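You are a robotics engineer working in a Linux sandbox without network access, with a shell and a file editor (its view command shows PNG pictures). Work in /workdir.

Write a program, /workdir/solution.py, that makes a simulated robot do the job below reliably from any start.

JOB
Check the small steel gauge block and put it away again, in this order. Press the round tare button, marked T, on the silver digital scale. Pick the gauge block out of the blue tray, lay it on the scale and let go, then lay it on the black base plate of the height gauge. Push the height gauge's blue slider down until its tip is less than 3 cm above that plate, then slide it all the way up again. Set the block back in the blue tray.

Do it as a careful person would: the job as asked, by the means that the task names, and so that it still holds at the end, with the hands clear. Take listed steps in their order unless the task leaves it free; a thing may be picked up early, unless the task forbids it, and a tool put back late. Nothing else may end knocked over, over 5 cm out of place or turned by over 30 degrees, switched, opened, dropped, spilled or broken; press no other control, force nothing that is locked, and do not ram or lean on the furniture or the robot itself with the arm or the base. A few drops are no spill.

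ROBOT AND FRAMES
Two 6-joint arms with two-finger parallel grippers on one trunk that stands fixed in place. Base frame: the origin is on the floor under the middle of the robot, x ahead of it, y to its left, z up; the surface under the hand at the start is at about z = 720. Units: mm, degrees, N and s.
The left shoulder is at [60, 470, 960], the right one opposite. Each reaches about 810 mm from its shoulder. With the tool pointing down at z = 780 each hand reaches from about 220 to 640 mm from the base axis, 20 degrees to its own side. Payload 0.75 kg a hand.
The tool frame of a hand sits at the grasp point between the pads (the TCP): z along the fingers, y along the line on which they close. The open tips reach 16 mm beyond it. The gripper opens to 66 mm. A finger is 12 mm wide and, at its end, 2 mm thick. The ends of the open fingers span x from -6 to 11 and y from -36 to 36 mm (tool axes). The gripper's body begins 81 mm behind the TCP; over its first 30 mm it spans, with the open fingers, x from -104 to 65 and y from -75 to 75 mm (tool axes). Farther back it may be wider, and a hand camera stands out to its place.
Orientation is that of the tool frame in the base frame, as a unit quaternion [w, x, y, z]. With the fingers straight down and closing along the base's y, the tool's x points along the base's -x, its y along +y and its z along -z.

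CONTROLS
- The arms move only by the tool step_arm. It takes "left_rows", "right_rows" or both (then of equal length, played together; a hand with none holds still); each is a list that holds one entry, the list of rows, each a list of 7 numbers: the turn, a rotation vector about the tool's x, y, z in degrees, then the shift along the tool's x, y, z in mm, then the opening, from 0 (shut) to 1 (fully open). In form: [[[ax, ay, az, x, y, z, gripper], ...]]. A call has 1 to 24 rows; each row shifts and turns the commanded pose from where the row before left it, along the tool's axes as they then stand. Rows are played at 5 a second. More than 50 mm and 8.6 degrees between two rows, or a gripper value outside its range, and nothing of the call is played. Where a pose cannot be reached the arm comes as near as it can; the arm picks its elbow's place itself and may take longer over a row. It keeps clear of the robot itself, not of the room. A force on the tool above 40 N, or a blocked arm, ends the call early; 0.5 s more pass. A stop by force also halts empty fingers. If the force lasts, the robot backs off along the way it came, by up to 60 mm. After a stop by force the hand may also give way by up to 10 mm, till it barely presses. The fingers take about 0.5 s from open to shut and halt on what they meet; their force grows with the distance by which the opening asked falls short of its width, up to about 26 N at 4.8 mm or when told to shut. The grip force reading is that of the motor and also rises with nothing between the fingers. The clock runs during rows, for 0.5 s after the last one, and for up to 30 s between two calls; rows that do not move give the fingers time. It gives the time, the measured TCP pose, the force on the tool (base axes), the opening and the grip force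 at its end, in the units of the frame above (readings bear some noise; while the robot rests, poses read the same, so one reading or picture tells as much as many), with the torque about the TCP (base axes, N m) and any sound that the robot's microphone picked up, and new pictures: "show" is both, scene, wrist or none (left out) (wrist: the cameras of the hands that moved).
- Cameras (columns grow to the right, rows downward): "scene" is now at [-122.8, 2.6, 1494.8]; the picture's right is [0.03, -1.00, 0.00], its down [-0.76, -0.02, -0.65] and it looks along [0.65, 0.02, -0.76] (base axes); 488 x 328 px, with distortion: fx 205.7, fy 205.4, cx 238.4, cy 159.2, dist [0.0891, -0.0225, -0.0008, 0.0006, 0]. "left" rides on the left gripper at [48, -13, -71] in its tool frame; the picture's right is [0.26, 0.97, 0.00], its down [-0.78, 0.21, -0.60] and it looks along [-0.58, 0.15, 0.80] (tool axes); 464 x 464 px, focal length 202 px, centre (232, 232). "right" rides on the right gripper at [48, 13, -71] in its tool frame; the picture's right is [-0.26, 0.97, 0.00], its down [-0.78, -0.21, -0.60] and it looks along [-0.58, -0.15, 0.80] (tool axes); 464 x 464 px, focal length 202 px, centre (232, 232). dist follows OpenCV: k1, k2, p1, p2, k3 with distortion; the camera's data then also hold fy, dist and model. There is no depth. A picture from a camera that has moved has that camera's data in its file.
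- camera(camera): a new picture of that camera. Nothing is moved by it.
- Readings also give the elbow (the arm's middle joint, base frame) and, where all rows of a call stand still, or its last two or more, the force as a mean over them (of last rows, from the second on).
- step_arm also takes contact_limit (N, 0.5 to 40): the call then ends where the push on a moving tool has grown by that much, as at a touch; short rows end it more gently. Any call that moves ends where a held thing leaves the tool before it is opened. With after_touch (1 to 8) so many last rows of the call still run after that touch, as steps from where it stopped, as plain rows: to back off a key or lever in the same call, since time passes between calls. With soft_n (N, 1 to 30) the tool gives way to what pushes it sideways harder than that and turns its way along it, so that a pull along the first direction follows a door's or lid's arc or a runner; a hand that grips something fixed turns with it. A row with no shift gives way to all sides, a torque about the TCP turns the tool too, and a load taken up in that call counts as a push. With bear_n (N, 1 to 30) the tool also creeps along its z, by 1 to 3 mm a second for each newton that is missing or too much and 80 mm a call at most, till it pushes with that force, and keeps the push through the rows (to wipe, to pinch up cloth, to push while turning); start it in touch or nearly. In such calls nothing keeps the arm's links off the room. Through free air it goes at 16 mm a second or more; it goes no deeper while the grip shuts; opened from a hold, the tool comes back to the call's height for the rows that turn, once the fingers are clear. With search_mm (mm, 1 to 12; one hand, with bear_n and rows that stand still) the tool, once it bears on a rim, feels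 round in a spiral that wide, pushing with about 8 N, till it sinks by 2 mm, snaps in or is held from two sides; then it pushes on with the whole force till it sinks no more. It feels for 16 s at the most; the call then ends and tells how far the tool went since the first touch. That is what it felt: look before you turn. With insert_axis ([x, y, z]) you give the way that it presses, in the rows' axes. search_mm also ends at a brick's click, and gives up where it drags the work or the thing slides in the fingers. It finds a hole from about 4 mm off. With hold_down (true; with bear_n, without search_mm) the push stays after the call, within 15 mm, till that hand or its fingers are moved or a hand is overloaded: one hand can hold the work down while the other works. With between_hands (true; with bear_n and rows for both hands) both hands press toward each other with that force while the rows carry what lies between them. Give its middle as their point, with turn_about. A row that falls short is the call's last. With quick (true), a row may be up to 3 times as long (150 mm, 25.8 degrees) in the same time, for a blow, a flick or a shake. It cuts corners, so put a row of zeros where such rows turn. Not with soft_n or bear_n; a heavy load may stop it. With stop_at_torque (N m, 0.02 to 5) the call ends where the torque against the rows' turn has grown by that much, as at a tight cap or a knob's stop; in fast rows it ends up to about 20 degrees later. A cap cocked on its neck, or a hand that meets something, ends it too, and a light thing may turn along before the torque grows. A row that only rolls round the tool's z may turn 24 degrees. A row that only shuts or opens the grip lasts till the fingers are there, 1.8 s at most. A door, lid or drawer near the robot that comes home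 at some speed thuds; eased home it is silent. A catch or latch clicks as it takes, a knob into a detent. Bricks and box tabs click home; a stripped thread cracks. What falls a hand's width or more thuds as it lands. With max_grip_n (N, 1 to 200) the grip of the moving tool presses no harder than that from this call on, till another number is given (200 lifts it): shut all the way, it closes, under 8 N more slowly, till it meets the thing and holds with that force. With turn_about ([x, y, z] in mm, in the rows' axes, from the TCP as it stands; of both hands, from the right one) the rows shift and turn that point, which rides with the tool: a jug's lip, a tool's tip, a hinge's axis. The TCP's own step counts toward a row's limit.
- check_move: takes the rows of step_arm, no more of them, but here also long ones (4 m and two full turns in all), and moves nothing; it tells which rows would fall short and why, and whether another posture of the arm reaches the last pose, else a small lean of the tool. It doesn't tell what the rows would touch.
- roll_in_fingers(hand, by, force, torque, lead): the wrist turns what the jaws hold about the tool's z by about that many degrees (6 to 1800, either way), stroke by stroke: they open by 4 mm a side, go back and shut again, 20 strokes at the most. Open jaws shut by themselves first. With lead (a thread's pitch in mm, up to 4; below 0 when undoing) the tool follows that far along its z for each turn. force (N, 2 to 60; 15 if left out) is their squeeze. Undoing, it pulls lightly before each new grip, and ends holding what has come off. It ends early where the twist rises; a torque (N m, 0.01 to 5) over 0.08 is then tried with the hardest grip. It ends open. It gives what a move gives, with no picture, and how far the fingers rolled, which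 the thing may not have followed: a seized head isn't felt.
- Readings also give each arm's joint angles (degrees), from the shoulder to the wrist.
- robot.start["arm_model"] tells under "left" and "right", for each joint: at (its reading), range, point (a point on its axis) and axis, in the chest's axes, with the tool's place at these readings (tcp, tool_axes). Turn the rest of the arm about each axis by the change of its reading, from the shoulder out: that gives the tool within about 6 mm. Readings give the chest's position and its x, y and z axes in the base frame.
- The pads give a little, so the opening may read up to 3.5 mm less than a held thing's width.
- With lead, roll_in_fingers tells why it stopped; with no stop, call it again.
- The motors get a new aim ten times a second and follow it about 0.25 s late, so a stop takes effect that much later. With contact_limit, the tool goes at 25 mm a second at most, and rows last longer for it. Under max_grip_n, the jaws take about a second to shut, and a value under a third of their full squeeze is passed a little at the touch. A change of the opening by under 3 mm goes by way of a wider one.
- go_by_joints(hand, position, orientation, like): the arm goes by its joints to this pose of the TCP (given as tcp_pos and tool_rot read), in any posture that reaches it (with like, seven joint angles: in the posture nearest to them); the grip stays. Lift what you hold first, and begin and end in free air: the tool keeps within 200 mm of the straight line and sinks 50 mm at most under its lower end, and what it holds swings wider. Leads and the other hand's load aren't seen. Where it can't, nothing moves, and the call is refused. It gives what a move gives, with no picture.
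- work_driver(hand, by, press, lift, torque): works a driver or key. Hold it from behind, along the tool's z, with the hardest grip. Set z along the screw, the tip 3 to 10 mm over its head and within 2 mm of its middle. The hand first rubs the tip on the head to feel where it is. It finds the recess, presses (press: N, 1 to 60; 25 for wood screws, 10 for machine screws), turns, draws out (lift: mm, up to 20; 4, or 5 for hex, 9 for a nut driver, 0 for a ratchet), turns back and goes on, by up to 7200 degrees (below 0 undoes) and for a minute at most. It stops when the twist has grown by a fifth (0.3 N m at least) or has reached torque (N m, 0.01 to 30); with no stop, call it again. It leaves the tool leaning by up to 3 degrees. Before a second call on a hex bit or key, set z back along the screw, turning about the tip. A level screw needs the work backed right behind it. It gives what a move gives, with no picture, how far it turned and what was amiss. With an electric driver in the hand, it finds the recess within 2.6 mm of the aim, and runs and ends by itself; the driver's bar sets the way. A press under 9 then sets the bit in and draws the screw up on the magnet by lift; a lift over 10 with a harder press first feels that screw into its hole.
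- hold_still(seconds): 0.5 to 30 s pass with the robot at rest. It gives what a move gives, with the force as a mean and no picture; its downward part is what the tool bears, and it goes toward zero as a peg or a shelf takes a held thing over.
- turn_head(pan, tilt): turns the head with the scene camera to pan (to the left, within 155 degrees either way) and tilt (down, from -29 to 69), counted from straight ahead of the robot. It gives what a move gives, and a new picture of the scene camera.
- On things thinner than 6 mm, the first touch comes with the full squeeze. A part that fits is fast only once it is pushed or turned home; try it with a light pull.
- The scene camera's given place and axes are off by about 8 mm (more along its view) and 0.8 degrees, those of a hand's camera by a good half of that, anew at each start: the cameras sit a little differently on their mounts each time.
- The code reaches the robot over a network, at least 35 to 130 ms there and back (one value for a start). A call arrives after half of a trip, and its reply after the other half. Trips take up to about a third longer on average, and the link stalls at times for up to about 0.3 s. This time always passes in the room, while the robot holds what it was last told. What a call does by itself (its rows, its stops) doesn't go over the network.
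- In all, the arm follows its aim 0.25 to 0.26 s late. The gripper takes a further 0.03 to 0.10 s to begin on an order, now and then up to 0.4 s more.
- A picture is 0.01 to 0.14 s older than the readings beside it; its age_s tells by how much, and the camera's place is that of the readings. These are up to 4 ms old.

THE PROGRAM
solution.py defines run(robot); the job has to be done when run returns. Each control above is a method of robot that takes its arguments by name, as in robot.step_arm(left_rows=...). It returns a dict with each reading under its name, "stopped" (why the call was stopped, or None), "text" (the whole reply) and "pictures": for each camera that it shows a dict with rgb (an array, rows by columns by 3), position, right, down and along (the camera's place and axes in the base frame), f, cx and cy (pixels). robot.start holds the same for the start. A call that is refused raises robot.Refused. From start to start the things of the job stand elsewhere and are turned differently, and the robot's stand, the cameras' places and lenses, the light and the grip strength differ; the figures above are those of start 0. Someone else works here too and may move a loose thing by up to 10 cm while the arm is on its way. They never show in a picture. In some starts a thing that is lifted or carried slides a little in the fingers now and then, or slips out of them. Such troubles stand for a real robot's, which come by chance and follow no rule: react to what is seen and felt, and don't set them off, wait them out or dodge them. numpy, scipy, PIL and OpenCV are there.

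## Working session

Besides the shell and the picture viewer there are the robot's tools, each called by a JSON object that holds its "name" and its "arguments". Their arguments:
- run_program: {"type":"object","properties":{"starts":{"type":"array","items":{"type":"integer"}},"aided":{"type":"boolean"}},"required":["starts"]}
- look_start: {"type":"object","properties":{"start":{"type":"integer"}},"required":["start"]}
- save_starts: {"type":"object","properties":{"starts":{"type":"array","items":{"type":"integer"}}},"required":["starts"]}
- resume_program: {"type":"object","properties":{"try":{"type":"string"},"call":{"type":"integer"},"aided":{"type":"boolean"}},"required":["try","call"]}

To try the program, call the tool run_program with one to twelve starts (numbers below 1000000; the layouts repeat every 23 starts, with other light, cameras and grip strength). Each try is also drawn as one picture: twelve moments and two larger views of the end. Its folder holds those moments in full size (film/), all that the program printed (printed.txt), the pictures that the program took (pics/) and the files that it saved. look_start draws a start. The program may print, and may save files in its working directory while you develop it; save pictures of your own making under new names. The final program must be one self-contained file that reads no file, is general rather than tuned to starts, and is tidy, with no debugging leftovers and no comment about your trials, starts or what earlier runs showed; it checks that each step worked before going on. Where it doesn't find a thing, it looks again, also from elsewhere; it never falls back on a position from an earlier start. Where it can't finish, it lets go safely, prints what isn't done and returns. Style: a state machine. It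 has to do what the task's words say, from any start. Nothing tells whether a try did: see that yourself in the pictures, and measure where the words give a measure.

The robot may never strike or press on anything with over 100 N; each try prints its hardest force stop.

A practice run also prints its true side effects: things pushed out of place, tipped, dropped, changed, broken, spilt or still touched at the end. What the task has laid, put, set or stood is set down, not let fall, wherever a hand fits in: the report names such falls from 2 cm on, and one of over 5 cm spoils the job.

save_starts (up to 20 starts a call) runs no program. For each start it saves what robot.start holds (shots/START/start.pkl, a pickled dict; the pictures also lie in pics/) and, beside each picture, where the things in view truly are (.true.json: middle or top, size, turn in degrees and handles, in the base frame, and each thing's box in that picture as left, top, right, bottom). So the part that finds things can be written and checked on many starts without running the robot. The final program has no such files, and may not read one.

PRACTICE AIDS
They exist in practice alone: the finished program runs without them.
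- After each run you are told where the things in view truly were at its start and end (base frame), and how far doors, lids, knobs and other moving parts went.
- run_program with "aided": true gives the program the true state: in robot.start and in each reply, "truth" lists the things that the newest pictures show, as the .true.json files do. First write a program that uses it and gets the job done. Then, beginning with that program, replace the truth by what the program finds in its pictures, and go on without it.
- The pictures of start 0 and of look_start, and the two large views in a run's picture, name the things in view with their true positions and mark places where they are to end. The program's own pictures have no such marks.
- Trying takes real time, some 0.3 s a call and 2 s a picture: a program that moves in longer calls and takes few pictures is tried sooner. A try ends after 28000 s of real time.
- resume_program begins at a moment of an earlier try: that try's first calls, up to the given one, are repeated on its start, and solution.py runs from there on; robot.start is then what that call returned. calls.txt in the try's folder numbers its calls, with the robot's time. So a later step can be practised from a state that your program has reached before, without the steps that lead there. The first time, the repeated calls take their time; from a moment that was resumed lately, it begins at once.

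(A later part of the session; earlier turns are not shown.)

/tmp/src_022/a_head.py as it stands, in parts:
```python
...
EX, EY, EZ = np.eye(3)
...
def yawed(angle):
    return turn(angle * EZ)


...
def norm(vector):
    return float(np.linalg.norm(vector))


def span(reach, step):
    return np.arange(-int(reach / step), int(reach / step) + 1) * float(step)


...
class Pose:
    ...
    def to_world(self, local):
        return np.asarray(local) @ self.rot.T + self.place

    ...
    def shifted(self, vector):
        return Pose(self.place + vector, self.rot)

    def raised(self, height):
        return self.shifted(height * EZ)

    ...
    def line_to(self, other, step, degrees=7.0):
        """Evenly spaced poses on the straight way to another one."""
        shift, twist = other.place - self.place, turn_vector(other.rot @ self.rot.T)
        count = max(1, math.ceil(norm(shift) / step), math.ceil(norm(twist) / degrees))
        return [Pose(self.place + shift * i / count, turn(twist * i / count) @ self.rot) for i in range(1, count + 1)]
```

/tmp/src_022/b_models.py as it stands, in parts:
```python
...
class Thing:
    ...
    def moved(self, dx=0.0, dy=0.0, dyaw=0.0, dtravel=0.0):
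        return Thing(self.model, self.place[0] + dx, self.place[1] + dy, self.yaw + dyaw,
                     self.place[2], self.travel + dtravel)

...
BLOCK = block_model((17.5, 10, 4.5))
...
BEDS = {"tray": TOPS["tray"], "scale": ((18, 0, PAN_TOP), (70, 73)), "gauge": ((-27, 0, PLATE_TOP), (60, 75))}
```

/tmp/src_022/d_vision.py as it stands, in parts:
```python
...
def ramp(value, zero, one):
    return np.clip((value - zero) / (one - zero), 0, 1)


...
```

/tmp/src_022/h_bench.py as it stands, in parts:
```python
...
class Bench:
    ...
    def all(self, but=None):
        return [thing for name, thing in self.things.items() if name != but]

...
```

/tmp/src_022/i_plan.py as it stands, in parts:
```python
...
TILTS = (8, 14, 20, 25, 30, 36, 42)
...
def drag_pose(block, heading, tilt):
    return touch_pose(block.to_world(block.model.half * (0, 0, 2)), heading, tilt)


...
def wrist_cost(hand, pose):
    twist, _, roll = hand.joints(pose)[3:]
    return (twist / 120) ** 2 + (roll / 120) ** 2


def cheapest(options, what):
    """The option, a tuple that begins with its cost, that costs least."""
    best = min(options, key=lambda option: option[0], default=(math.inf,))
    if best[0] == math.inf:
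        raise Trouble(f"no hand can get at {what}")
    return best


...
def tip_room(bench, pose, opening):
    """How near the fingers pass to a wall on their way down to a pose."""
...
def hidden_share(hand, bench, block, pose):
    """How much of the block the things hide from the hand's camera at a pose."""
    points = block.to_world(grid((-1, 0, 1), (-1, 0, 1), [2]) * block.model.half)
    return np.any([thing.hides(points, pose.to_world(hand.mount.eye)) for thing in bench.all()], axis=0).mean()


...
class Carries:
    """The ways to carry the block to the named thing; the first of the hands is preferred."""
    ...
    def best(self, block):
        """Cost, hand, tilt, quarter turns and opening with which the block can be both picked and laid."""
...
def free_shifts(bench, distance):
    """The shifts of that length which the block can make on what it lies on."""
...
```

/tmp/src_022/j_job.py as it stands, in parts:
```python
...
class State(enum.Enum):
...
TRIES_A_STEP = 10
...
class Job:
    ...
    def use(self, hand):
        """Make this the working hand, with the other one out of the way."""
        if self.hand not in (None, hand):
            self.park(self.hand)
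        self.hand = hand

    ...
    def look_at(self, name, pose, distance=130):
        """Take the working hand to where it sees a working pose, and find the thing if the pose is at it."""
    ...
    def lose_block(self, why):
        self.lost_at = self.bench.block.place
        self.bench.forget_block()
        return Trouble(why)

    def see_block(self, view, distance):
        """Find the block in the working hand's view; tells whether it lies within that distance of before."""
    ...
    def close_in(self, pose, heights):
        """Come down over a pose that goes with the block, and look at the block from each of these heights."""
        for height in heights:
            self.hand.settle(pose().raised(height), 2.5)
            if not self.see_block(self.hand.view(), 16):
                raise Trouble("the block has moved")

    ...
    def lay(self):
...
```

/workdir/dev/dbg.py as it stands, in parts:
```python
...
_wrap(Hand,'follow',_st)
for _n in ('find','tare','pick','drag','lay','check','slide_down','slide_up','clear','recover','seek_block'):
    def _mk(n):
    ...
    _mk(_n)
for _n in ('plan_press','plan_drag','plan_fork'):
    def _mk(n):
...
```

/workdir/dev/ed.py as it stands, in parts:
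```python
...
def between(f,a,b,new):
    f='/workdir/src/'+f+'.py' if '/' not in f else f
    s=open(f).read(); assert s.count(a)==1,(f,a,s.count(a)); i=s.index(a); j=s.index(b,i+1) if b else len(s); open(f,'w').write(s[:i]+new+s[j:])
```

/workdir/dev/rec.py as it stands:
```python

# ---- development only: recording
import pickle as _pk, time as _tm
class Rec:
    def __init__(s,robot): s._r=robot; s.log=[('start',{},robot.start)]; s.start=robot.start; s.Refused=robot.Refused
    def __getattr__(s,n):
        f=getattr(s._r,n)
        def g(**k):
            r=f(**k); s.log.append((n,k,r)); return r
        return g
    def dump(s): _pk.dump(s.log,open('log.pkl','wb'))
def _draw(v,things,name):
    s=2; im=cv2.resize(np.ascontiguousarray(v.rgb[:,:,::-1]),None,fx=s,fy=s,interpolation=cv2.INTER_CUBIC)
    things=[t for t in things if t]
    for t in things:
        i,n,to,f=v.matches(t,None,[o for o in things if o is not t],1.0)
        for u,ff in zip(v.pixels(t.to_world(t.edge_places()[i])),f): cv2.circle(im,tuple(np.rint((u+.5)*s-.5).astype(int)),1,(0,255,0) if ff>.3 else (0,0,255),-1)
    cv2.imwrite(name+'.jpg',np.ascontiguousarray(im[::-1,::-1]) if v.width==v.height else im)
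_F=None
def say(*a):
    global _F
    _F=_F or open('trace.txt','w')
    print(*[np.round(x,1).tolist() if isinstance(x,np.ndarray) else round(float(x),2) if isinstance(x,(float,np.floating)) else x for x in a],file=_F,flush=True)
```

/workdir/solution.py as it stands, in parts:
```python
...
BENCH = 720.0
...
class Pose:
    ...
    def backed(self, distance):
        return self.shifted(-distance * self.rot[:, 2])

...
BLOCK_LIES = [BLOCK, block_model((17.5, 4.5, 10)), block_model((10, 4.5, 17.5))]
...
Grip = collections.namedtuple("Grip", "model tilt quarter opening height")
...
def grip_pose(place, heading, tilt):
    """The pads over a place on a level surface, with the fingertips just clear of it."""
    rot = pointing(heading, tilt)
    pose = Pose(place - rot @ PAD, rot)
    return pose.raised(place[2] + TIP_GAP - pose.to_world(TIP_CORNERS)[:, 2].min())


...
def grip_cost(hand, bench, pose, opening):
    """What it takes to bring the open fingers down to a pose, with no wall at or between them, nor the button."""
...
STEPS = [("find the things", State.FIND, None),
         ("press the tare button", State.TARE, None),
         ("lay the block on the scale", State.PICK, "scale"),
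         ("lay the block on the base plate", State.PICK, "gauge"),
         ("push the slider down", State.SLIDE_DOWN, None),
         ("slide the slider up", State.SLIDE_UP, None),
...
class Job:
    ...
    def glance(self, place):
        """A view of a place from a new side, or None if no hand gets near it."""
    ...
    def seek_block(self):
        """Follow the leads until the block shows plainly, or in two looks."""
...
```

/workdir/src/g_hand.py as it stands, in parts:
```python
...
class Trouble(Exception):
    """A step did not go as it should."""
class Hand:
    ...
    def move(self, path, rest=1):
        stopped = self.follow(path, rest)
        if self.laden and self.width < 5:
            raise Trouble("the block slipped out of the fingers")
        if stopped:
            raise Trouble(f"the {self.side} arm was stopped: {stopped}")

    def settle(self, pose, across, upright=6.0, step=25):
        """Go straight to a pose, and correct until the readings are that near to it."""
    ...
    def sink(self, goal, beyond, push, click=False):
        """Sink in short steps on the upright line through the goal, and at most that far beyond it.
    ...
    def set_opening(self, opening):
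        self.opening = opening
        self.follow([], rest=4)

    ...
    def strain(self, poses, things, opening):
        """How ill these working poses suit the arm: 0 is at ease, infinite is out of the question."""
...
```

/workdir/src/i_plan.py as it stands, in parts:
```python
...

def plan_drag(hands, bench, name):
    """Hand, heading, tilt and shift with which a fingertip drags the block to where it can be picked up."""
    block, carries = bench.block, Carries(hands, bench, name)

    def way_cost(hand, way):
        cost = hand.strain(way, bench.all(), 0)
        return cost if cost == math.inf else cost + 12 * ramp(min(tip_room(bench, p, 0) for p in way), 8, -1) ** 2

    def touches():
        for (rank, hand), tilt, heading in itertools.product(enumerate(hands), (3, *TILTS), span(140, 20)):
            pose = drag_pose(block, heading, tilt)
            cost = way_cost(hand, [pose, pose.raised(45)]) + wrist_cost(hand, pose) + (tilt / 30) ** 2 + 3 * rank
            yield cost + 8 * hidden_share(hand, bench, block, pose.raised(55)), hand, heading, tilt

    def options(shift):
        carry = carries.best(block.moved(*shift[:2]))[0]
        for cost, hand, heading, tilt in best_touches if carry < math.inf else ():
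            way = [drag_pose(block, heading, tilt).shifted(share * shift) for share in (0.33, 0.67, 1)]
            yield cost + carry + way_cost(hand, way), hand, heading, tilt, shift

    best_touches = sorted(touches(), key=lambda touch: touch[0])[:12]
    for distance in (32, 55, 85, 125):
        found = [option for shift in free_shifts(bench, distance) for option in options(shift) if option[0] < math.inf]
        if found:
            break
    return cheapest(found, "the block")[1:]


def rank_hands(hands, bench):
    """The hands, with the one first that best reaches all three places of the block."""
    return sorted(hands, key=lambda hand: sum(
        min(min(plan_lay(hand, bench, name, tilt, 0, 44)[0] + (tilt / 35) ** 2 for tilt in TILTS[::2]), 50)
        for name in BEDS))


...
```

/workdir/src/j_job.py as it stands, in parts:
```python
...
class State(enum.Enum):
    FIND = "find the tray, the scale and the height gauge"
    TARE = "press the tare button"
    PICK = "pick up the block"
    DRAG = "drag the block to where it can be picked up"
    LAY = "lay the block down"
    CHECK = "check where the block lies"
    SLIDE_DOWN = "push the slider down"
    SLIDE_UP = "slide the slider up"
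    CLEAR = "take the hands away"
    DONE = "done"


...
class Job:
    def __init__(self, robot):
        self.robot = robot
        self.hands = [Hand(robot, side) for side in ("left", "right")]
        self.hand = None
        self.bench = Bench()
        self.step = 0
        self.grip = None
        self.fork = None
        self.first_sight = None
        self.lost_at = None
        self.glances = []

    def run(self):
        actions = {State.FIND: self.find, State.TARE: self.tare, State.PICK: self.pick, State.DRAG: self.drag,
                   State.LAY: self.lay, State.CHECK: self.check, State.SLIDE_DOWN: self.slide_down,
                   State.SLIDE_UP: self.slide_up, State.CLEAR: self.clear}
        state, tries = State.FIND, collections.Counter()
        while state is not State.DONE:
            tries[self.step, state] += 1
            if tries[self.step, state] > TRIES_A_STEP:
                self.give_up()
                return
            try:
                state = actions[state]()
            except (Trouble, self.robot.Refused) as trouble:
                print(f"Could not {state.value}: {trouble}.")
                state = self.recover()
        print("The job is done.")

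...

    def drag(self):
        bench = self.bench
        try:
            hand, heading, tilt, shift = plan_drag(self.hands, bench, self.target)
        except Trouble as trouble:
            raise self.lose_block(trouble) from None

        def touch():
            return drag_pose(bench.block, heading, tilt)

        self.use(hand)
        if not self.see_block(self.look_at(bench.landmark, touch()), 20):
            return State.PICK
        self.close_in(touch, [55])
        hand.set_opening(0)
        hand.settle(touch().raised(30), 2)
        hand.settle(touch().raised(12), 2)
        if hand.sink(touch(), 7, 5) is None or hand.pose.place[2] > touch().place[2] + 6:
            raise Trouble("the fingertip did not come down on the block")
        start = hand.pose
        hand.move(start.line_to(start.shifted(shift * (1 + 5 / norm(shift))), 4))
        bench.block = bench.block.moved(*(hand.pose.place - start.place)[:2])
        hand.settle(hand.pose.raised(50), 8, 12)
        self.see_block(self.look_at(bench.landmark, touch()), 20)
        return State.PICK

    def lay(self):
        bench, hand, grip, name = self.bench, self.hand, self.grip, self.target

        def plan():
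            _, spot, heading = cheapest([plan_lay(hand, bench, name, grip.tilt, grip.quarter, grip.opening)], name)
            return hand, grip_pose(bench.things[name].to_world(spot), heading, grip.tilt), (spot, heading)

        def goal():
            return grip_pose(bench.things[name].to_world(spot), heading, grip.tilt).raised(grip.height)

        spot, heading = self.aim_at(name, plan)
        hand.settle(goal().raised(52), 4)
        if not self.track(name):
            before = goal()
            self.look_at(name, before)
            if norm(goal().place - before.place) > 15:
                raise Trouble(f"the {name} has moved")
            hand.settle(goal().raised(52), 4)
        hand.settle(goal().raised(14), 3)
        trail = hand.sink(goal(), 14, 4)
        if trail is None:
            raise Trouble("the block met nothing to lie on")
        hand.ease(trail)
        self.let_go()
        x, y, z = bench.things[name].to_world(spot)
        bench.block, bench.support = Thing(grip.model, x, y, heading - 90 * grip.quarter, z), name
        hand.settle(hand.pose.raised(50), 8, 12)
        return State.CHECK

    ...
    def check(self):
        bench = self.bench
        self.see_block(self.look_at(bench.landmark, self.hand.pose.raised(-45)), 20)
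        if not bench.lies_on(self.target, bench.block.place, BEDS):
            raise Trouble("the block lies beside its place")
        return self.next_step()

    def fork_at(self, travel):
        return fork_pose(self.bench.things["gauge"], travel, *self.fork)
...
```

```bash
cd /workdir; python - <<'E'
import sys; sys.path.insert(0,'dev'); from ed import *
between('i_plan','def plan_drag(','def rank_hands','''def plan_pull(hands, bench, rounds):
    """Hand, heading, tilt and shift for a fingertip on the block, from the first list of (cost, shift) that allows."""
    block = bench.block

    def way_cost(hand, way):
        cost = hand.strain(way, bench.all(), 0)
        return cost if cost == math.inf else cost + 12 * ramp(min(tip_room(bench, p, 0) for p in way), 8, -1) ** 2

    def touches():
        for (rank, hand), tilt, heading in itertools.product(enumerate(hands), (3, *TILTS), span(140, 20)):
            pose = drag_pose(block, heading, tilt)
            cost = way_cost(hand, [pose, pose.raised(45)]) + wrist_cost(hand, pose) + (tilt / 30) ** 2 + 3 * rank
            yield cost + 8 * hidden_share(hand, bench, block, pose.raised(55)), hand, heading, tilt

    def options(shift_cost, shift):
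        for cost, hand, heading, tilt in best_touches if shift_cost < math.inf else ():
            way = [drag_pose(block, heading, tilt).shifted(share * shift) for share in (0.33, 0.67, 1)]
            yield cost + shift_cost + way_cost(hand, way), hand, heading, tilt, shift

    best_touches = sorted(touches(), key=lambda touch: touch[0])[:12]
    for shifts in rounds:
        if found := [option for shift in shifts for option in options(*shift) if option[0] < math.inf]:
            break
    return cheapest(found, "the block")[1:]


def plan_drag(hands, bench, name):
    """The pull that drags the block to where it can be picked up and carried to the named thing."""
    carries = Carries(hands, bench, name)
    return plan_pull(hands, bench, ([(carries.best(bench.block.moved(*shift[:2]))[0], shift)
                                     for shift in free_shifts(bench, distance)] for distance in (32, 55, 85, 125)))


def plan_tip(hands, bench):
    """The pull that tips a standing block onto a broad face, toward the middle of what it stands on."""
    block, middle = bench.block, bench.things[bench.support].to_world(BEDS[bench.support][0])
    shifts = [side * (block.model.half[2] + 10) * yawed(block.yaw) @ EY for side in (1, -1)]
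    return plan_pull(hands, bench, [[(norm(block.place + shift - middle) / 5, shift) for shift in shifts]])


''')
sub('j_job','''    CHECK = "check where the block lies"
''','''    CHECK = "check where the block lies"
    TIP = "tip the standing block flat"
''')
sub('j_job','''                   State.LAY: self.lay, State.CHECK: self.check, State.SLIDE_DOWN: self.slide_down,
                   State.SLIDE_UP: self.slide_up, State.CLEAR: self.clear}''','''                   State.LAY: self.lay, State.CHECK: self.check, State.TIP: self.tip,
                   State.SLIDE_DOWN: self.slide_down, State.SLIDE_UP: self.slide_up, State.CLEAR: self.clear}''')
sub('j_job','''        state, tries = State.FIND, collections.Counter()
        while state is not State.DONE:
            tries[self.step, state] += 1
            if tries[self.step, state] > TRIES_A_STEP:''','''        state = State.FIND
        while state is not State.DONE:
            self.tries[self.step, state] += 1
            if self.tries[self.step, state] > TRIES_A_STEP:''')
sub('j_job','''        self.step = 0
''','''        self.step = 0
        self.tries = collections.Counter()
''')
between('j_job','    def drag(self):','    def lay(self):','''    def pull(self, hand, heading, tilt, shift):
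        """Put a fingertip on the block, if that is still where it was, and draw it along."""
        bench = self.bench

        def touch():
            return drag_pose(bench.block, heading, tilt)

        self.use(hand)
        if not self.see_block(self.look_at(bench.landmark, touch()), 20):
            return
        self.close_in(touch, [55])
        hand.set_opening(0)
        hand.settle(touch().raised(30), 2)
        hand.settle(touch().raised(12), 2)
        if hand.sink(touch(), 7, 5) is None or hand.pose.place[2] > touch().place[2] + 6:
            raise Trouble("the fingertip did not come down on the block")
        start = hand.pose
        hand.move(start.line_to(start.shifted(shift * (1 + 5 / norm(shift))), 4))
        bench.block = bench.block.moved(*(hand.pose.place - start.place)[:2])
        hand.settle(hand.pose.raised(50), 8, 12)
        self.see_block(self.look_at(bench.landmark, touch()), 20)

    def drag(self):
        try:
            way = plan_drag(self.hands, self.bench, self.target)
        except Trouble as trouble:
            raise self.lose_block(trouble) from None
        self.pull(*way)
        return State.PICK

    def tip(self):
        self.pull(*plan_tip(self.hands, self.bench))
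        return State.CHECK

''')
sub('j_job','''            raise Trouble("the block lies beside its place")
''','''            raise Trouble("the block lies beside its place")
        if bench.block.model is not BLOCK and self.tries[self.step, State.TIP] < 3:
            return State.TIP
''')
sub('/workdir/dev/dbg.py',"'lay','check',","'lay','check','tip',")
sub('/workdir/dev/dbg.py',"('plan_press','plan_drag',","('plan_press','plan_pull',")
E
python dev/sum.py 022 | cut -c1-600; python dev/sum.py 021 | grep L[12] | cut -c1-600;  python dev/sum.py 019 | grep L[12] | cut -c1-600
```

```text
022_start47 456s |find |pick |seek s-2n |lay !!the block slipped out of the fingers!! |pick |seek s+0n |lay s+0 |check |pick s-2n |lay !!the block slipped out of the fingers!! |pick |seek |drag s-1 |pick s-0n |lay s+4 |check |pick s+0n |lay !!the block slipped out of the fingers!! |pick |seek 44sbX 47sbX |drag s+2 |pick s+1n |lay s+0 |check |clear
022_start49 359s |find |pick |seek s-1n |lay !!the block slipped out of the fingers!! |pick |seek 13fb.44 s-1n |lay s+0 |check |pick 21fb.43 s+0n |lay !!the block slipped out of the fingers!! |pick |seek s-2n |lay s+1 |check |pick s-2n |lay !!the block slipped out of the fingers!! |pick |seek s-2n |lay s+1 |check |clear
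022_start60 482s |find |pick |seek s-1n |lay !!the block slipped out of the fingers!! |pick |seek |drag s+2 |pick s-1n |lay s+2 |check |pick s-1n |lay !!the block slipped out of the fingers!! |pick |seek |drag s+2 |pick s+0n |lay s+1 |check |pick s-1n |lay !!the block slipped out of the fingers!! |pick |seek |drag s+3 |pick s-1n |lay s+1 |check |clear
022_start61 467s |find |pick |seek s-0n |lay !!the block slipped out of the fingers!! |pick |seek 11sbL2.44 |drag 13fbL2.54 14fbL2.57 s+0 |pick |drag s+3 |pick s-1n |lay s+1 |check |pick s+1n |lay !!the block slipped out of the fingers!! |pick |seek 36sbX 39sb.18 41sbX 43sbX s-1n |lay s+4 |check |pick s+0n |lay !!the block slipped out of the fingers!! |pick |seek s-1n |lay s-0 |check |clear
022_start62 373s |find |pick |seek s-1n |lay !!the block slipped out of the fingers!! |pick |seek s-1n |lay s-0 |check 19fb.44 |pick s-3n |lay !!the block slipped out of the fingers!! |pick |seek |drag s+2 |pick s+1n |lay s+1 |check |pick s-1n |lay !!the block slipped out of the fingers!! |pick |seek s+1n |lay s-0 |check |clear
022_start63 478s |find 03ov.44 |pick |seek s+0n |lay !!the block slipped out of the fingers!! |pick |seek s+0n |lay F35 s-1 |check |pick !!the block has moved!! |pick s+0n |lay !!the block slipped out of the fingers!! |pick |seek 29sbL1.32 31sbL1.47 |drag 33fbL1.48 34fbL1.45 s+3 36fbL1.61 |pick 38fbL1.61 39fbL1.65 40fbL1.71 s+0n |lay s+1 |check 44fbL1.69 |pick 46fbL1.68 47fbL1.66 48fbL1.68 s-0n |lay !!the block slipped out of the fingers!! |pick |seek 50sbX 53sbX 55sbX |drag s+1 |pick s+1n |lay s-0 |check |clear
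022_start64 504s |find 02ov.44 |pick |seek s-0n |lay !!the block slipped out of the fingers!! |pick |seek s-0n |lay s+0 |check |pick s+0n |lay !!the block slipped out of the fingers!! |pick |seek 25sbX 28sbX 31svX s+0n |lay s+2 |check |pick s-1n |lay !!the block slipped out of the fingers!! |pick |seek 44sbX 47sbX 49sbL2.18 51sbX 52svX 53svX 54ov.44 !!the scale was not where it had been!! !!the scale was not where it had been!! |pick |seek 56sbX 59sbX 61sbL2.32 63sbX 65sbX 67sbX 69sbX 71sb.15 73sbX 75sbX !!the block did not show!! !!the block did not show!! |pick |seek 77sbL2.33 79sbL2.29 |dra
022_start65 365s |find |pick |seek s-0n |lay !!the block slipped out of the fingers!! |pick |seek 11sbL2.55 13fbL2.64 14fbL2.68 15fbL2.53 s+0n |lay s-1 |check 19fbL2.67 |pick 21fbL2.68 22fbL2.61 23fbL2.7 s+1n |lay !!the block slipped out of the fingers!! |pick |seek 25sbL2.28 27sbL2.49 29fbL2.63 30fbL2.62 31fbL2.7 s+0n |lay 32svX 33svX !!the gauge was not where it had been!! |lay 35svX s+2 |check 39fbL2.57 |pick 41fbL2.58 42fbL2.43 43fbL2.51 s+1n |lay !!the block slipped out of the fingers!! |pick |seek 45sbL2.34 47sbL2.58 49fbL2.55 50fbL2.47 51fbL2.54 s-0n |lay s-0 |check 55fbL2.63 |clear
022_start66 439s |find 03ov.44 |pick |seek s-1n |lay !!the block slipped out of the fingers!! |pick |seek 11sbL1.42 |drag 13fbL1.52 14fbL1.56 s+1 16fbL1.48 |pick 18fbL1.58 19fbL1.51 20fbL1.44 s-0n |lay s-1 |check 24fbL1.6 |pick 26fbL1.61 27fbL1.68 28fbL1.66 s+1n |lay !!the block slipped out of the fingers!! |pick |seek 30sbL1.47 32fbL1.68 33fbL1.57 34fbL1.55 s-1n |lay s+1 |check 38fbL1.7 |pick 40fbL1.68 41fbL1.55 42fbL1.58 s-3n |lay !!the block slipped out of the fingers!! |pick |seek 44sbX |drag 52fb.4 s-0 53svX 54fb.39 |pick s-0n |lay 60tr.42 s+1 |check |clear
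022_start67 481s |find |pick |seek s+1n |lay !!the block slipped out of the fingers!! |pick |seek |drag s-2 |pick s-3n !!the block slipped out of the fingers!! |pick |seek s+0n !!the fingers did not get a proper hold!! |pick |seek s+0n |lay s+1 |check |pick 38fb.41 s+0n |lay !!the block slipped out of the fingers!! |pick |seek 42sbL1.3 44sbX s-2n |lay s+2 |check |pick s+1n |lay !!the block slipped out of the fingers!! |pick |seek s+1n |lay s+1 |check |clear
022_start68 450s |find |pick |seek s+1n |lay !!the block slipped out of the fingers!! |pick |seek |drag s+1 |pick |drag s+2 |pick s-1n |lay s-0 |check |pick 32fbX !!the block was not where it had been!! |pick |seek s-0n |lay !!the block slipped out of the fingers!! |pick |seek 40sb.29 s+0n |lay s+2 |check |pick s+0n |lay !!the block slipped out of the fingers!! |pick |seek s-1n |lay s+0 |check |clear
022_start69 388s |find |pick |seek s-0n |lay !!the block slipped out of the fingers!! |pick |seek s+1n |lay s-1 |check |pick s-1n |lay !!the block slipped out of the fingers!! |pick |seek |drag s+2 |pick s-2n |lay 36trX s+2 |check |pick s-2n |lay !!the block slipped out of the fingers!! |pick |seek s-3n |lay 52tr.41 !!the tray has moved!! |lay 55tr.44 s+0 |check |clear
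021_start16 586s |find 03ov.42 04ov.44 |pick |seek s-1n |lay !!the block slipped out of the fingers!! |pick |seek 15sb.29 |drag s+1 |pick s-1n |lay s+2 |check |pick s-0n |lay !!the block slipped out of the fingers!! |pick |seek 37sbL1.34 39sbL1.42 |drag 41fbL1.56 42fbL1.55 s+4 45fb.44 |pick s+1n |lay s+3 |check |pick s-1n |lay !!the block slipped out of the fingers!! |pick |seek |drag s-0 |pick s-2n |lay 71tr.43 s+2 |check |clear
021_start21 513s |find |pick |seek s+1n |lay !!the block slipped out of the fingers!! |pick |seek s-1n |lay s+0 |check |pick s-0n |lay !!the block slipped out of the fingers!! |pick |seek 31sbL1.18 33sbL1.0 34sv.43 35sb.28 |drag s+3 |pick s+0n |lay s+2 |check |pick s+1n |lay !!the block slipped out of the fingers!! |pick |seek s-0n |lay s-0 |check |clear
021_start49 901s |find |pick |seek s+0n |lay !!the block slipped out of the fingers!! |pick |seek 16fb.43 18fb.44 s-0n !!the block slipped out of the fingers!! |pick |seek 21sb.25 25fb.0 !!the block was not where it had been!! |pick |seek 28sb.16 32fb.0 !!the block was not where it had been!! |pick |seek 39fb.0 !!the block was not where it had been!! |pick |seek 42sb.17 44sb.24 46fb.0 !!the block was not where it had been!! |pick |seek 49sb.26 51sb.0 55sb.17 57sb.0 !!the block did not show!! !!the block did not show!! |pick |seek 68sb.19 70sb.0 76sb.15 78sb.0 !!there is no clear way for the le
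021_start52 468s |find |pick |seek s-1n |lay !!the block slipped out of the fingers!! |pick |seek 12sbL1.47 14fbL1.59 15fbL1.7 16fbL1.62 s+1n |lay s-2 |check 20fbL1.61 |pick 22fbL1.68 23fbL1.61 24fbL1.67 s+0n !!the block slipped out of the fingers!! |pick |seek s-0n |lay !!the block slipped out of the fingers!! |pick |seek 38sb.27 s+0n |lay s+3 |check |pick s-3n |lay !!the block slipped out of the fingers!! |pick |seek s-3n |lay s+2 |check |clear
021_start56 490s |find |pick |seek s+0n |lay !!the block slipped out of the fingers!! |pick |seek 13svX 14sb.27 15svX 16sb.27 s-1n |lay s+0 |check |pick s-1n |lay !!the block slipped out of the fingers!! |pick |seek 35sbL2.54 37fbL2.48 38fbL2.56 39fbL2.56 s-1n |lay s-1 |check 43fbL2.58 |pick 45fbL2.57 46fbL2.63 47fbL2.63 s+1n |lay !!the block slipped out of the fingers!! |pick |seek |drag s-0 |pick s-1n |lay 61trX s+3 |check |clear
019_start7 461s |find 03ov.43 |pick |seek s-2n |lay !!the block slipped out of the fingers!! |pick |seek 13fb.44 s-2n |lay s-0 |check |pick s-1n |lay !!the block slipped out of the fingers!! |pick |seek s-2n |lay s+2 |check |pick s-3n |lay !!the block slipped out of the fingers!! |pick |seek s-3n |lay heard: thud stopped in row 11  !!the block slipped out of the fingers!! |pick |seek 45fbL1.52 47fbL1.74 48fbL1.6 49fbL1.62 s+0n |lay s+12 |check 53fbL1.67 |clear
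```

```bash
cd /workdir; ls dev; for r in 022_start63 022_start65 022_start66 021_start52 021_start56 019_start7; do echo $r; grep -A8 '^== check' runs/$r/trace.txt | grep -E '^== check|fb OK [12]|^== (pick|clear)' | cut -c1-110 | tr '\n' ';'; echo; done
```

```text
ba1.py
ba2.py
ba3.py
base0.py
crop.py
ctx.sh
data.py
dbg.py
e1.py
e2.py
e3.py
ed.py
fing1.py
fing2.py
fing3.py
geo.py
jumps.py
lag1.py
lib.py
mc.py
mcroute.py
mk.sh
mont.py
mounts.pkl
ov1.py
ov2.py
ov3.py
plan1.py
plan2.py
plot.py
pm.py
r64.py
rec.py
sc1.py
sc2.py
sum.py
summ.py
t1.py
t10.py
t11.py
t12.py
t13.py
t14.py
t15.py
t2.py
t3.py
t4.py
t5.py
t6.py
t7.py
t8.py
t9.py
x_drag.py
x_drop.py
x_head.py
022_start63
== check 1 call 58;== pick 2 call 61;== check 2 call 139;  44fb OK 1 0.69 0.63 [440.5, 148.8, 760.0] -303.72 0.0 lv [-0.9, -2.1, 4.8] gauge 0.4s;== pick 3 call 142;== check 3 call 226;== clear 4 call 229;
022_start65
== check 1 call 58;  19fb OK 2 0.67 0.75 [480.5, 90.9, 738.0] -221.11 0.0 lv [-2.4, 3.0, 3.5] scale 0.5s;== pick 2 call 61;== check 2 call 123;  39fb OK 2 0.57 0.75 [483.9, 343.2, 760.0] -208.92 0.0 lv [-2.3, 0.8, 6.3] gauge 7.1s;== pick 3 call 126;== check 3 call 175;  55fb OK 2 0.63 0.75 [381.0, 270.5, 724.0] 181.25 0.0 lv [-1.7, 0.6, 1.5] tray 0.3s;== clear 4 call 178;
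022_start66
== check 1 call 78;  24fb OK 1 0.6 0.75 [423.4, 16.6, 738.0] -52.53 0.0 lv [-1.5, 2.6, 4.5] scale 0.5s;== pick 2 call 81;== check 2 call 128;  38fb OK 1 0.7 0.75 [426.9, 275.0, 760.0] -220.86 0.0 lv [-1.9, 0.4, 2.3] gauge 0.6s;== pick 3 call 131;== check 3 call 209;== clear 4 call 212;
021_start52
== check 1 call 57;  20fb OK 1 0.61 0.66 [534.0, 148.7, 738.0] -212.51 0.0 lv [2.5, -2.8, 1.8] scale 0.4s;== pick 2 call 60;== check 2 call 141;== pick 3 call 144;== check 3 call 196;== clear 4 call 199;
021_start56
== check 1 call 64;== pick 2 call 67;== check 2 call 114;  43fb OK 2 0.58 0.75 [290.4, 458.7, 760.0] -218.32 0.0 lv [0.2, 0.0, 1.4] gauge 0.4s;== pick 3 call 117;== check 3 call 192;== clear 4 call 195;
019_start7
== check 1 call 55;== pick 2 call 58;== check 2 call 112;== pick 3 call 115;== check 3 call 178;  53fb OK 1 0.67 0.75 [312.6, 37.6, 724.0] 181.29 0.0 lv [1.0, -1.8, 4.5] tray 0.9s;== clear 4 call 181;
```

```bash
cd /workdir; cat > dev/x_tip.py <<'E'
def run(robot):
    global _R
    z=[[0]*6+[1.0]]
    robot.start=robot.step_arm(left_rows=[z],right_rows=[z],show='wrist')
    _R=Rec(robot)
    j=Job(_R); h=min(j.hands,key=lambda h:h.pose.place[2]); at=h.pose.backed(-140).place; at[2]=BENCH+15
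    h.move(h.pose.line_to(h.pose.backed(60).raised(60),30))
    def find(self=j):
        Job.find(self); self.lost_at=at; self.seek_block(); s=self.bench.support
        STEPS[:]=[STEPS[0],("x",State.PICK,s),("clear",State.CLEAR,None)]; self.step=1
        self.glance(self.bench.block.place); self.hand.settle(self.hand.pose.backed(-85),10)
        return State.CHECK
    j.find=find
    try: j.run()
    finally:
        for n,k,r in _R.log[1:]: r.pop('pictures',None)
        _R.dump(); _pk.dump(_V,open('views.pkl','wb'))
E
cat src/*.py dev/rec.py dev/dbg.py dev/x_tip.py > solution.py; python -c "exec(open('solution.py').read())"
```

```text
(no output)
```

{"name": "resume_program", "arguments": {"try": "022_start65", "call": 61}}

```text
start 65: the program ran to its end; ended at 200 s after 19 calls; force stops 0; side effects: none; picture: runs/023_start65/film.png
truly, at the start (base frame, mm): digital scale tare button middle [384.0, 35.0, 739.0], slid to -0.0 (shut 0.0, open 2.0); gauge block middle [350.0, 270.0, 728.0], turned -90.0 degrees; digital scale pan top [488.0, 90.0, 738.0], turned -90.0 degrees; height gauge plate top [518.0, 370.0, 760.0], turned -90.0 degrees; gauge slider middle [605.0, 367.0, 908.0], slid to 1.5 (shut 0.0, open 90.0); parts tray top [350.0, 270.0, 724.0], turned 0.0 degrees; height gauge middle [545.0, 370.0, 858.0], turned -90.0 degrees; parts tray middle [350.0, 270.0, 737.0], turned 0.0 degrees; wiping cloth middle [555.0, 580.0, 730.0], turned -87.0 degrees
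truly, at the end (base frame, mm): digital scale tare button middle [383.0, 35.0, 739.0], slid to -0.0 (shut 0.0, open 2.0); gauge block middle [461.0, 124.0, 742.0], turned -122.0 degrees; digital scale pan top [487.0, 90.0, 738.0], turned -90.0 degrees; height gauge plate top [518.0, 370.0, 760.0], turned -90.0 degrees; gauge slider middle [605.0, 367.0, 908.0], slid to 1.5 (shut 0.0, open 90.0); parts tray top [350.0, 270.0, 724.0], turned 0.0 degrees; parts tray middle [350.0, 270.0, 737.0], turned 0.0 degrees
truly, parts that move: digital scale tare button slides from 0 (shut) to 2 (open) mm: -0 at the start, -0 to -0 on the way, -0 at the end; gauge slider slides from 0 (shut) to 90 (open) mm: 1.5 at the start, 1.5 to 1.5 on the way, 1.5 at the end
The job is done.
```

{"name": "resume_program", "arguments": {"try": "022_start66", "call": 81}}

```text
start 66: the program ran to its end; ended at 278 s after 29 calls; force stops 0; side effects: gauge block was dropped, not set down; picture: runs/024_start66/film.png
truly, at the start (base frame, mm): digital scale tare button middle [324.0, -35.0, 739.0], slid to -0.0 (shut 0.0, open 2.0); gauge block middle [290.0, 200.0, 728.0], turned -90.0 degrees; digital scale pan top [428.0, 20.0, 738.0], turned -90.0 degrees; height gauge plate top [458.0, 300.0, 760.0], turned -90.0 degrees; gauge slider middle [545.0, 297.0, 908.0], slid to 1.5 (shut 0.0, open 90.0); parts tray top [290.0, 200.0, 724.0], turned 0.0 degrees; parts tray middle [290.0, 200.0, 737.0], turned 0.0 degrees; height gauge middle [485.0, 300.0, 858.0], turned -90.0 degrees; digital scale middle [410.0, 20.0, 729.0], turned -90.0 degrees; milled part middle [650.0, -260.0, 732.0], turned -94.0 degrees
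truly, at the end (base frame, mm): digital scale tare button middle [323.0, -35.0, 739.0], slid to -0.0 (shut 0.0, open 2.0); gauge block middle [371.0, 136.0, 724.0], turned 102.0 degrees; digital scale pan top [427.0, 20.0, 738.0], turned -90.0 degrees; height gauge plate top [458.0, 300.0, 760.0], turned -90.0 degrees; gauge slider middle [545.0, 297.0, 908.0], slid to 1.5 (shut 0.0, open 90.0); parts tray top [290.0, 204.0, 724.0], turned 2.0 degrees; height gauge middle [485.0, 300.0, 858.0], turned -90.0 degrees
truly, parts that move: digital scale tare button slides from 0 (shut) to 2 (open) mm: -0 at the start, -0 to -0 on the way, -0 at the end; gauge slider slides from 0 (shut) to 90 (open) mm: 1.5 at the start, 1.5 to 1.5 on the way, 1.5 at the end
The job is done.
```

```bash
cd /workdir; for r in 023_start65 024_start66; do echo $r; cut -c1-170 runs/$r/trace.txt | grep -v ov; done
```

```text
023_start65
   #1 l 132.0 4 [467.3, 102.2, 1007.2] miss [1.3, 3.0, -6.3] F [-1.2, 1.5, -7.8] w 65.9 0.0 j 37.0
== find 0 call 1
   #2 l 136.2 10 [330.0, 475.8, 1124.1] miss [0.0, 5.8, 4.1] F [10.8, 0.1, 4.4] w 65.9 0.0 j -16.6
   #3 l 137.2 1 [328.6, 469.7, 1123.5] miss [-1.4, -0.3, 3.5] F [6.8, 1.5, 5.7] w 65.9 0.0 j -16.5
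   #4 l 137.9 0 [328.5, 469.7, 1123.3] miss  F [6.4, 1.1, 5.2] w 65.9 0.0 j -16.5
   #5 r 141.2 1 [329.7, -470.4, 1121.1] miss [-0.3, -0.4, 1.1] F [1.6, 0.7, 3.3] w 66.1 0.0 j -15.9
   #6 r 142.0 0 [329.7, -470.4, 1121.1] miss  F [-2.0, -0.4, 0.2] w 66.1 0.1 j -15.9
== seek_block 1 call 7
   #8 l 165.8 12 [473.8, 98.8, 878.2] miss [-5.8, 0.4, -6.3] F [-17.4, 17.0, -2.6] w 65.9 0.0 j 40.7
   #9 l 166.6 0 [474.0, 98.6, 878.4] miss  F [-16.5, 15.7, -1.8] w 65.9 0.1 j 40.7
  04sv OK scale 0.75 0.49 [465.7, 90.5, 720.0] -0.06 0.0 lv [-2.0, 2.6, 4.1]  2.8s
  05sb OK 0 0.31 0.75 [458.8, 125.3, 738.0] 143.0 0.0 lv [-2.0, 2.6, 4.1] scale 10.7s
   #10 l 182.4 6 [424.4, 182.5, 863.4] miss [-0.9, -0.7, -9.6] F [12.7, -9.8, -4.6] w 65.9 0.0 j 17.1
   #11 l 183.2 0 [424.2, 182.6, 863.4] miss  F [12.1, -9.0, -4.4] w 65.9 0.0 j 17.1
  06sv OK scale 0.64 0.9 [463.3, 84.3, 720.0] -1.29 0.0 lv [-2.3, 0.5, 3.3]  1.4s
  07sb OK 0 0.47 0.75 [456.1, 119.3, 738.0] 147.97 0.0 lv [-2.3, 0.5, 3.3] scale 0.9s
   #12 l 188.3 9 [391.5, 121.4, 884.9] miss [2.4, 2.1, 11.9] F [-7.4, 13.1, 1.3] w 65.9 0.1 j 22.3
   #13 l 189.1 0 [391.6, 121.2, 885.0] miss  F [-6.7, 12.3, 1.4] w 65.9 0.0 j 22.3
  08sv OK scale 0.67 0.5 [469.0, 83.0, 720.0] -1.05 0.0 lv [-1.0, 2.4, 1.5]  1.4s
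   #14 l 192.1 4 [431.2, 122.8, 807.6] miss [-2.2, 0.4, -1.6] F [-8.7, 10.0, 4.5] w 65.9 0.1 j 34.3
== check 1 call 14
   #15 l 193.5 3 [371.0, 118.9, 864.0] miss [3.0, -1.1, -12.2] F [7.3, -9.9, -6.5] w 65.9 0.2 j 23.5
   #16 l 194.5 1 [367.8, 119.8, 877.2] miss [-0.2, -0.2, 1.0] F [7.5, -14.1, -5.5] w 65.9 0.0 j 21.4
   #17 l 195.3 0 [367.7, 120.0, 877.2] miss  F [6.5, -12.6, -5.9] w 65.9 0.0 j 21.4
  09sv OK scale 0.65 0.83 [471.2, 82.8, 720.0] -1.03 0.0 lv [-0.8, 1.6, 0.8]  1.4s
  10fb OK 0 0.5 0.75 [463.1, 117.2, 738.0] 147.45 0.0 lv [-0.8, 1.7, 0.1] scale 0.5s
== clear 2 call 17
   #18 l 200.3 11 [324.8, 474.4, 1124.7] miss [-5.2, 4.4, 4.7] F [-9.5, -0.2, -10.6] w 65.9 0.1 j -18.3
024_start66
   #1 l 180.5 4 [410.1, 36.0, 1014.8] miss [0.4, 2.4, 2.4] F [-5.3, 6.4, -9.2] w 66.0 0.1 j 40.7
== find 0 call 1
   #2 l 185.7 11 [329.9, 474.4, 1114.2] miss [-0.1, 4.4, -5.8] F [1.9, -0.7, -8.8] w 66.0 0.1 j -15.9
   #3 l 186.5 0 [329.8, 475.0, 1114.6] miss  F [0.6, -1.0, -8.3] w 66.0 0.0 j -15.9
   #4 r 190.4 1 [330.7, -469.7, 1119.8] miss [0.7, 0.3, -0.2] F [5.3, 1.4, 3.1] w 66.2 0.1 j -15.9
   #5 r 191.2 0 [330.6, -469.7, 1119.7] miss  F [4.7, 1.9, 4.2] w 66.2 0.0 j -15.9
== seek_block 1 call 6
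   #7 l 208.2 13 [426.3, 36.7, 888.4] miss [2.9, 2.7, 3.9] F [-16.1, 18.8, -3.0] w 66.0 0.1 j 41.9
   #8 l 208.9 0 [426.2, 36.5, 888.1] miss  F [-15.0, 18.7, -1.4] w 66.0 0.0 j 41.9
  04sv OK scale 0.72 0.75 [403.5, 19.2, 720.0] -1.99 0.0 lv [-1.9, 2.7, 4.4]  1.2s
  05sb FAIL lv [-1.9, 2.7, 4.4] None 7.9s
   #9 l 221.3 12 [336.0, 469.7, 1110.7] miss [6.0, -0.3, -9.3] F [1.6, -1.3, -9.2] w 66.0 0.0 j -16.0
  06ch [431.0, 20.9, 735.0] -> [591.0, 50.9, 735.0] [411.0, 345.9, 735.0] [471.0, 285.9, 735.0]
   #11 l 225.9 13 [555.8, 76.7, 889.5] miss [3.0, 3.8, 10.4] F [-21.7, 19.5, -1.2] w 66.0 0.1 j 48.8
   #12 l 226.7 0 [556.0, 76.5, 889.6] miss  F [-21.6, 19.5, -1.6] w 66.0 0.0 j 48.8
  07sv FAIL lv [-1.9, 2.7, 4.4]  1.1s
  08sb OK 0 0.24 0.63 [606.2, 100.4, 720.0] 91.34 0.0 lv [-1.9, 2.7, 4.4] None 2.3s
   #13 l 232.0 5 [584.6, 135.8, 861.4] miss [0.5, -2.8, -2.7] F [0.3, -0.3, 1.8] w 66.0 0.0 j 48.7
   #14 l 232.7 0 [584.6, 135.8, 861.2] miss  F [-0.7, 0.0, 1.6] w 66.0 0.1 j 48.8
  09sv OK scale 0.64 0.21 [402.4, 25.6, 720.0] -1.89 0.0 lv [-1.7, 1.9, 3.4]  1.2s
  10sb FAIL lv [-1.7, 1.9, 3.4] None 0.9s
   #15 l 239.5 16 [397.2, 354.2, 887.1] miss [-0.7, 0.8, 2.6] F [-12.2, 4.6, -1.1] w 66.0 0.2 j 3.9
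   #16 l 240.2 0 [397.2, 354.1, 887.4] miss  F [-11.9, 5.0, -0.4] w 66.0 0.0 j 3.9
  11sv OK gauge 0.51 0.59 [483.1, 295.4, 720.0] -2.81 0.93 lv [-1.5, 0.5, 5.2]  1.4s
  12sb FAIL lv [-1.5, 0.5, 5.2] None 2.2s
   #17 l 247.4 13 [448.9, 250.7, 878.5] miss [-0.0, 3.1, -0.7] F [-13.1, 11.7, -0.5] w 66.0 0.1 j 27.1
   #18 l 248.1 0 [449.0, 250.6, 878.6] miss  F [-11.6, 11.4, 0.9] w 66.0 0.0 j 27.1
  13sv OK gauge 0.56 0.3 [489.8, 299.2, 720.0] -2.72 1.2 lv [-0.3, -0.5, 2.2]  1.1s
  14sb FAIL lv [-0.3, -0.5, 2.2] None 2.0s
   #19 l 254.0 9 [365.1, 21.2, 868.5] miss [1.0, 0.3, -1.6] F [-6.7, 14.7, 2.3] w 66.0 0.1 j 36.2
   #20 l 254.8 0 [365.2, 21.0, 868.5] miss  F [-7.3, 13.9, 1.8] w 66.0 0.1 j 36.2
  15sv OK scale 0.67 0.46 [408.0, 17.3, 720.0] -2.7 0.0 lv [-1.1, 1.5, 4.4]  1.1s
  16sb OK 0 0.43 0.75 [374.7, 135.8, 720.0] 10.61 0.0 lv [-1.1, 1.5, 4.4] None 7.5s
   #21 l 265.5 6 [362.3, 139.7, 858.1] miss [0.7, -3.6, -11.4] F [10.8, -12.8, -6.5] w 66.0 0.0 j 22.8
   #22 l 266.3 0 [362.3, 139.9, 858.2] miss  F [10.0, -12.5, -6.2] w 66.0 0.1 j 22.7
  17sv OK tray 0.61 0.25 [292.1, 205.7, 720.0] -0.61 0.0 lv [-1.5, 0.7, 1.9]  1.2s
   #23 l 269.1 4 [373.5, 134.8, 784.7] miss [0.6, 0.6, 13.1] F [-8.7, 10.9, 5.2] w 66.0 0.1 j 32.1
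   #24 l 270.1 1 [374.1, 135.3, 771.4] miss [1.2, 1.1, -0.2] F [-8.9, 9.6, 4.8] w 66.0 0.1 j 34.2
== check 1 call 24
   #25 l 271.5 3 [359.4, 143.4, 839.5] miss [1.8, -0.7, -15.5] F [9.8, -11.2, -7.3] w 66.0 0.1 j 24.2
   #26 l 272.4 1 [357.5, 144.3, 856.2] miss [-0.1, 0.2, 1.2] F [11.3, -12.0, -6.6] w 66.0 0.1 j 21.7
   #27 l 273.2 0 [356.7, 145.1, 856.0] miss  F [8.0, -9.5, -6.2] w 66.0 0.1 j 21.6
  18sv OK tray 0.61 0.27 [291.6, 205.7, 720.0] -0.61 0.0 lv [-1.4, 0.6, 1.9]  1.3s
  19fb OK 0 0.57 0.57 [370.0, 135.0, 720.0] 9.16 0.0 lv [-1.4, 0.5, 1.8] None 0.5s
== clear 2 call 27
   #28 l 277.8 10 [329.3, 475.2, 1120.8] miss [-0.7, 5.2, 0.8] F [-1.6, -1.9, -9.4] w 66.0 0.0 j -16.4
```

```bash
cd /workdir; cat > dev/x_tip.py <<'E'
import random as _rnd
STEPS[1:]=[(n,State.PICK,n) for n in ("scale","tray","gauge","tray","tray")]+[("clear",State.CLEAR,None)]
_J=[]
_init=Job.__init__
def _i(self,robot): _init(self,robot); _J.append(self); _rnd.seed(str(robot.start['left_tcp_pos']))
Job.__init__=_i
_b2=Carries.best; _want={}
def _b3(c,block):
    j=_J[0]; j.turning=False
    if j.step in (1,3,5) and block.model is BLOCK and block is c.bench.block and not j.tries[j.step,State.LAY]:
        par=_want.setdefault(j.step,_rnd.randint(0,1)); o=[]
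        for h in c.hands:
            for tilt in (-42,-37):
                for q in range(4):
                    op=2*block.model.half[1-q%2]+20
                    pose=grip_pose(block.place,block.yaw+90*q,tilt)
                    cost=grip_cost(h,c.bench,pose,op)+wrist_cost(h,pose)+5*(q%2!=par)+(tilt+42)
                    if cost<math.inf and h.strain([pose.backed(130)],c.bench.all(),66)<math.inf: o.append((cost+c.lay_cost(h,42,1,op),h,tilt,q,op))
        r=min(o,key=lambda x:x[0],default=(math.inf,))
        if r[0]<math.inf: j.turning=True; say('  TURN',r[0],r[1].side,*r[2:]); return r
    return _b2(c,block)
Carries.best=_b3
_p2=Job.pick
def _p3(j):
    s=_p2(j)
    if s is State.LAY and j.turning:
        m=BLOCK_LIES[1 if j.grip.quarter%2 else 2]
        j.grip=Grip(m,42,1,j.grip.opening,m.half[2]-4.5)
    return s
Job.pick=_p3
E
cat src/*.py dev/rec.py dev/dbg.py dev/x_tip.py > solution.py; python -c "exec(open('solution.py').read())"
```

```text
(no output)
```

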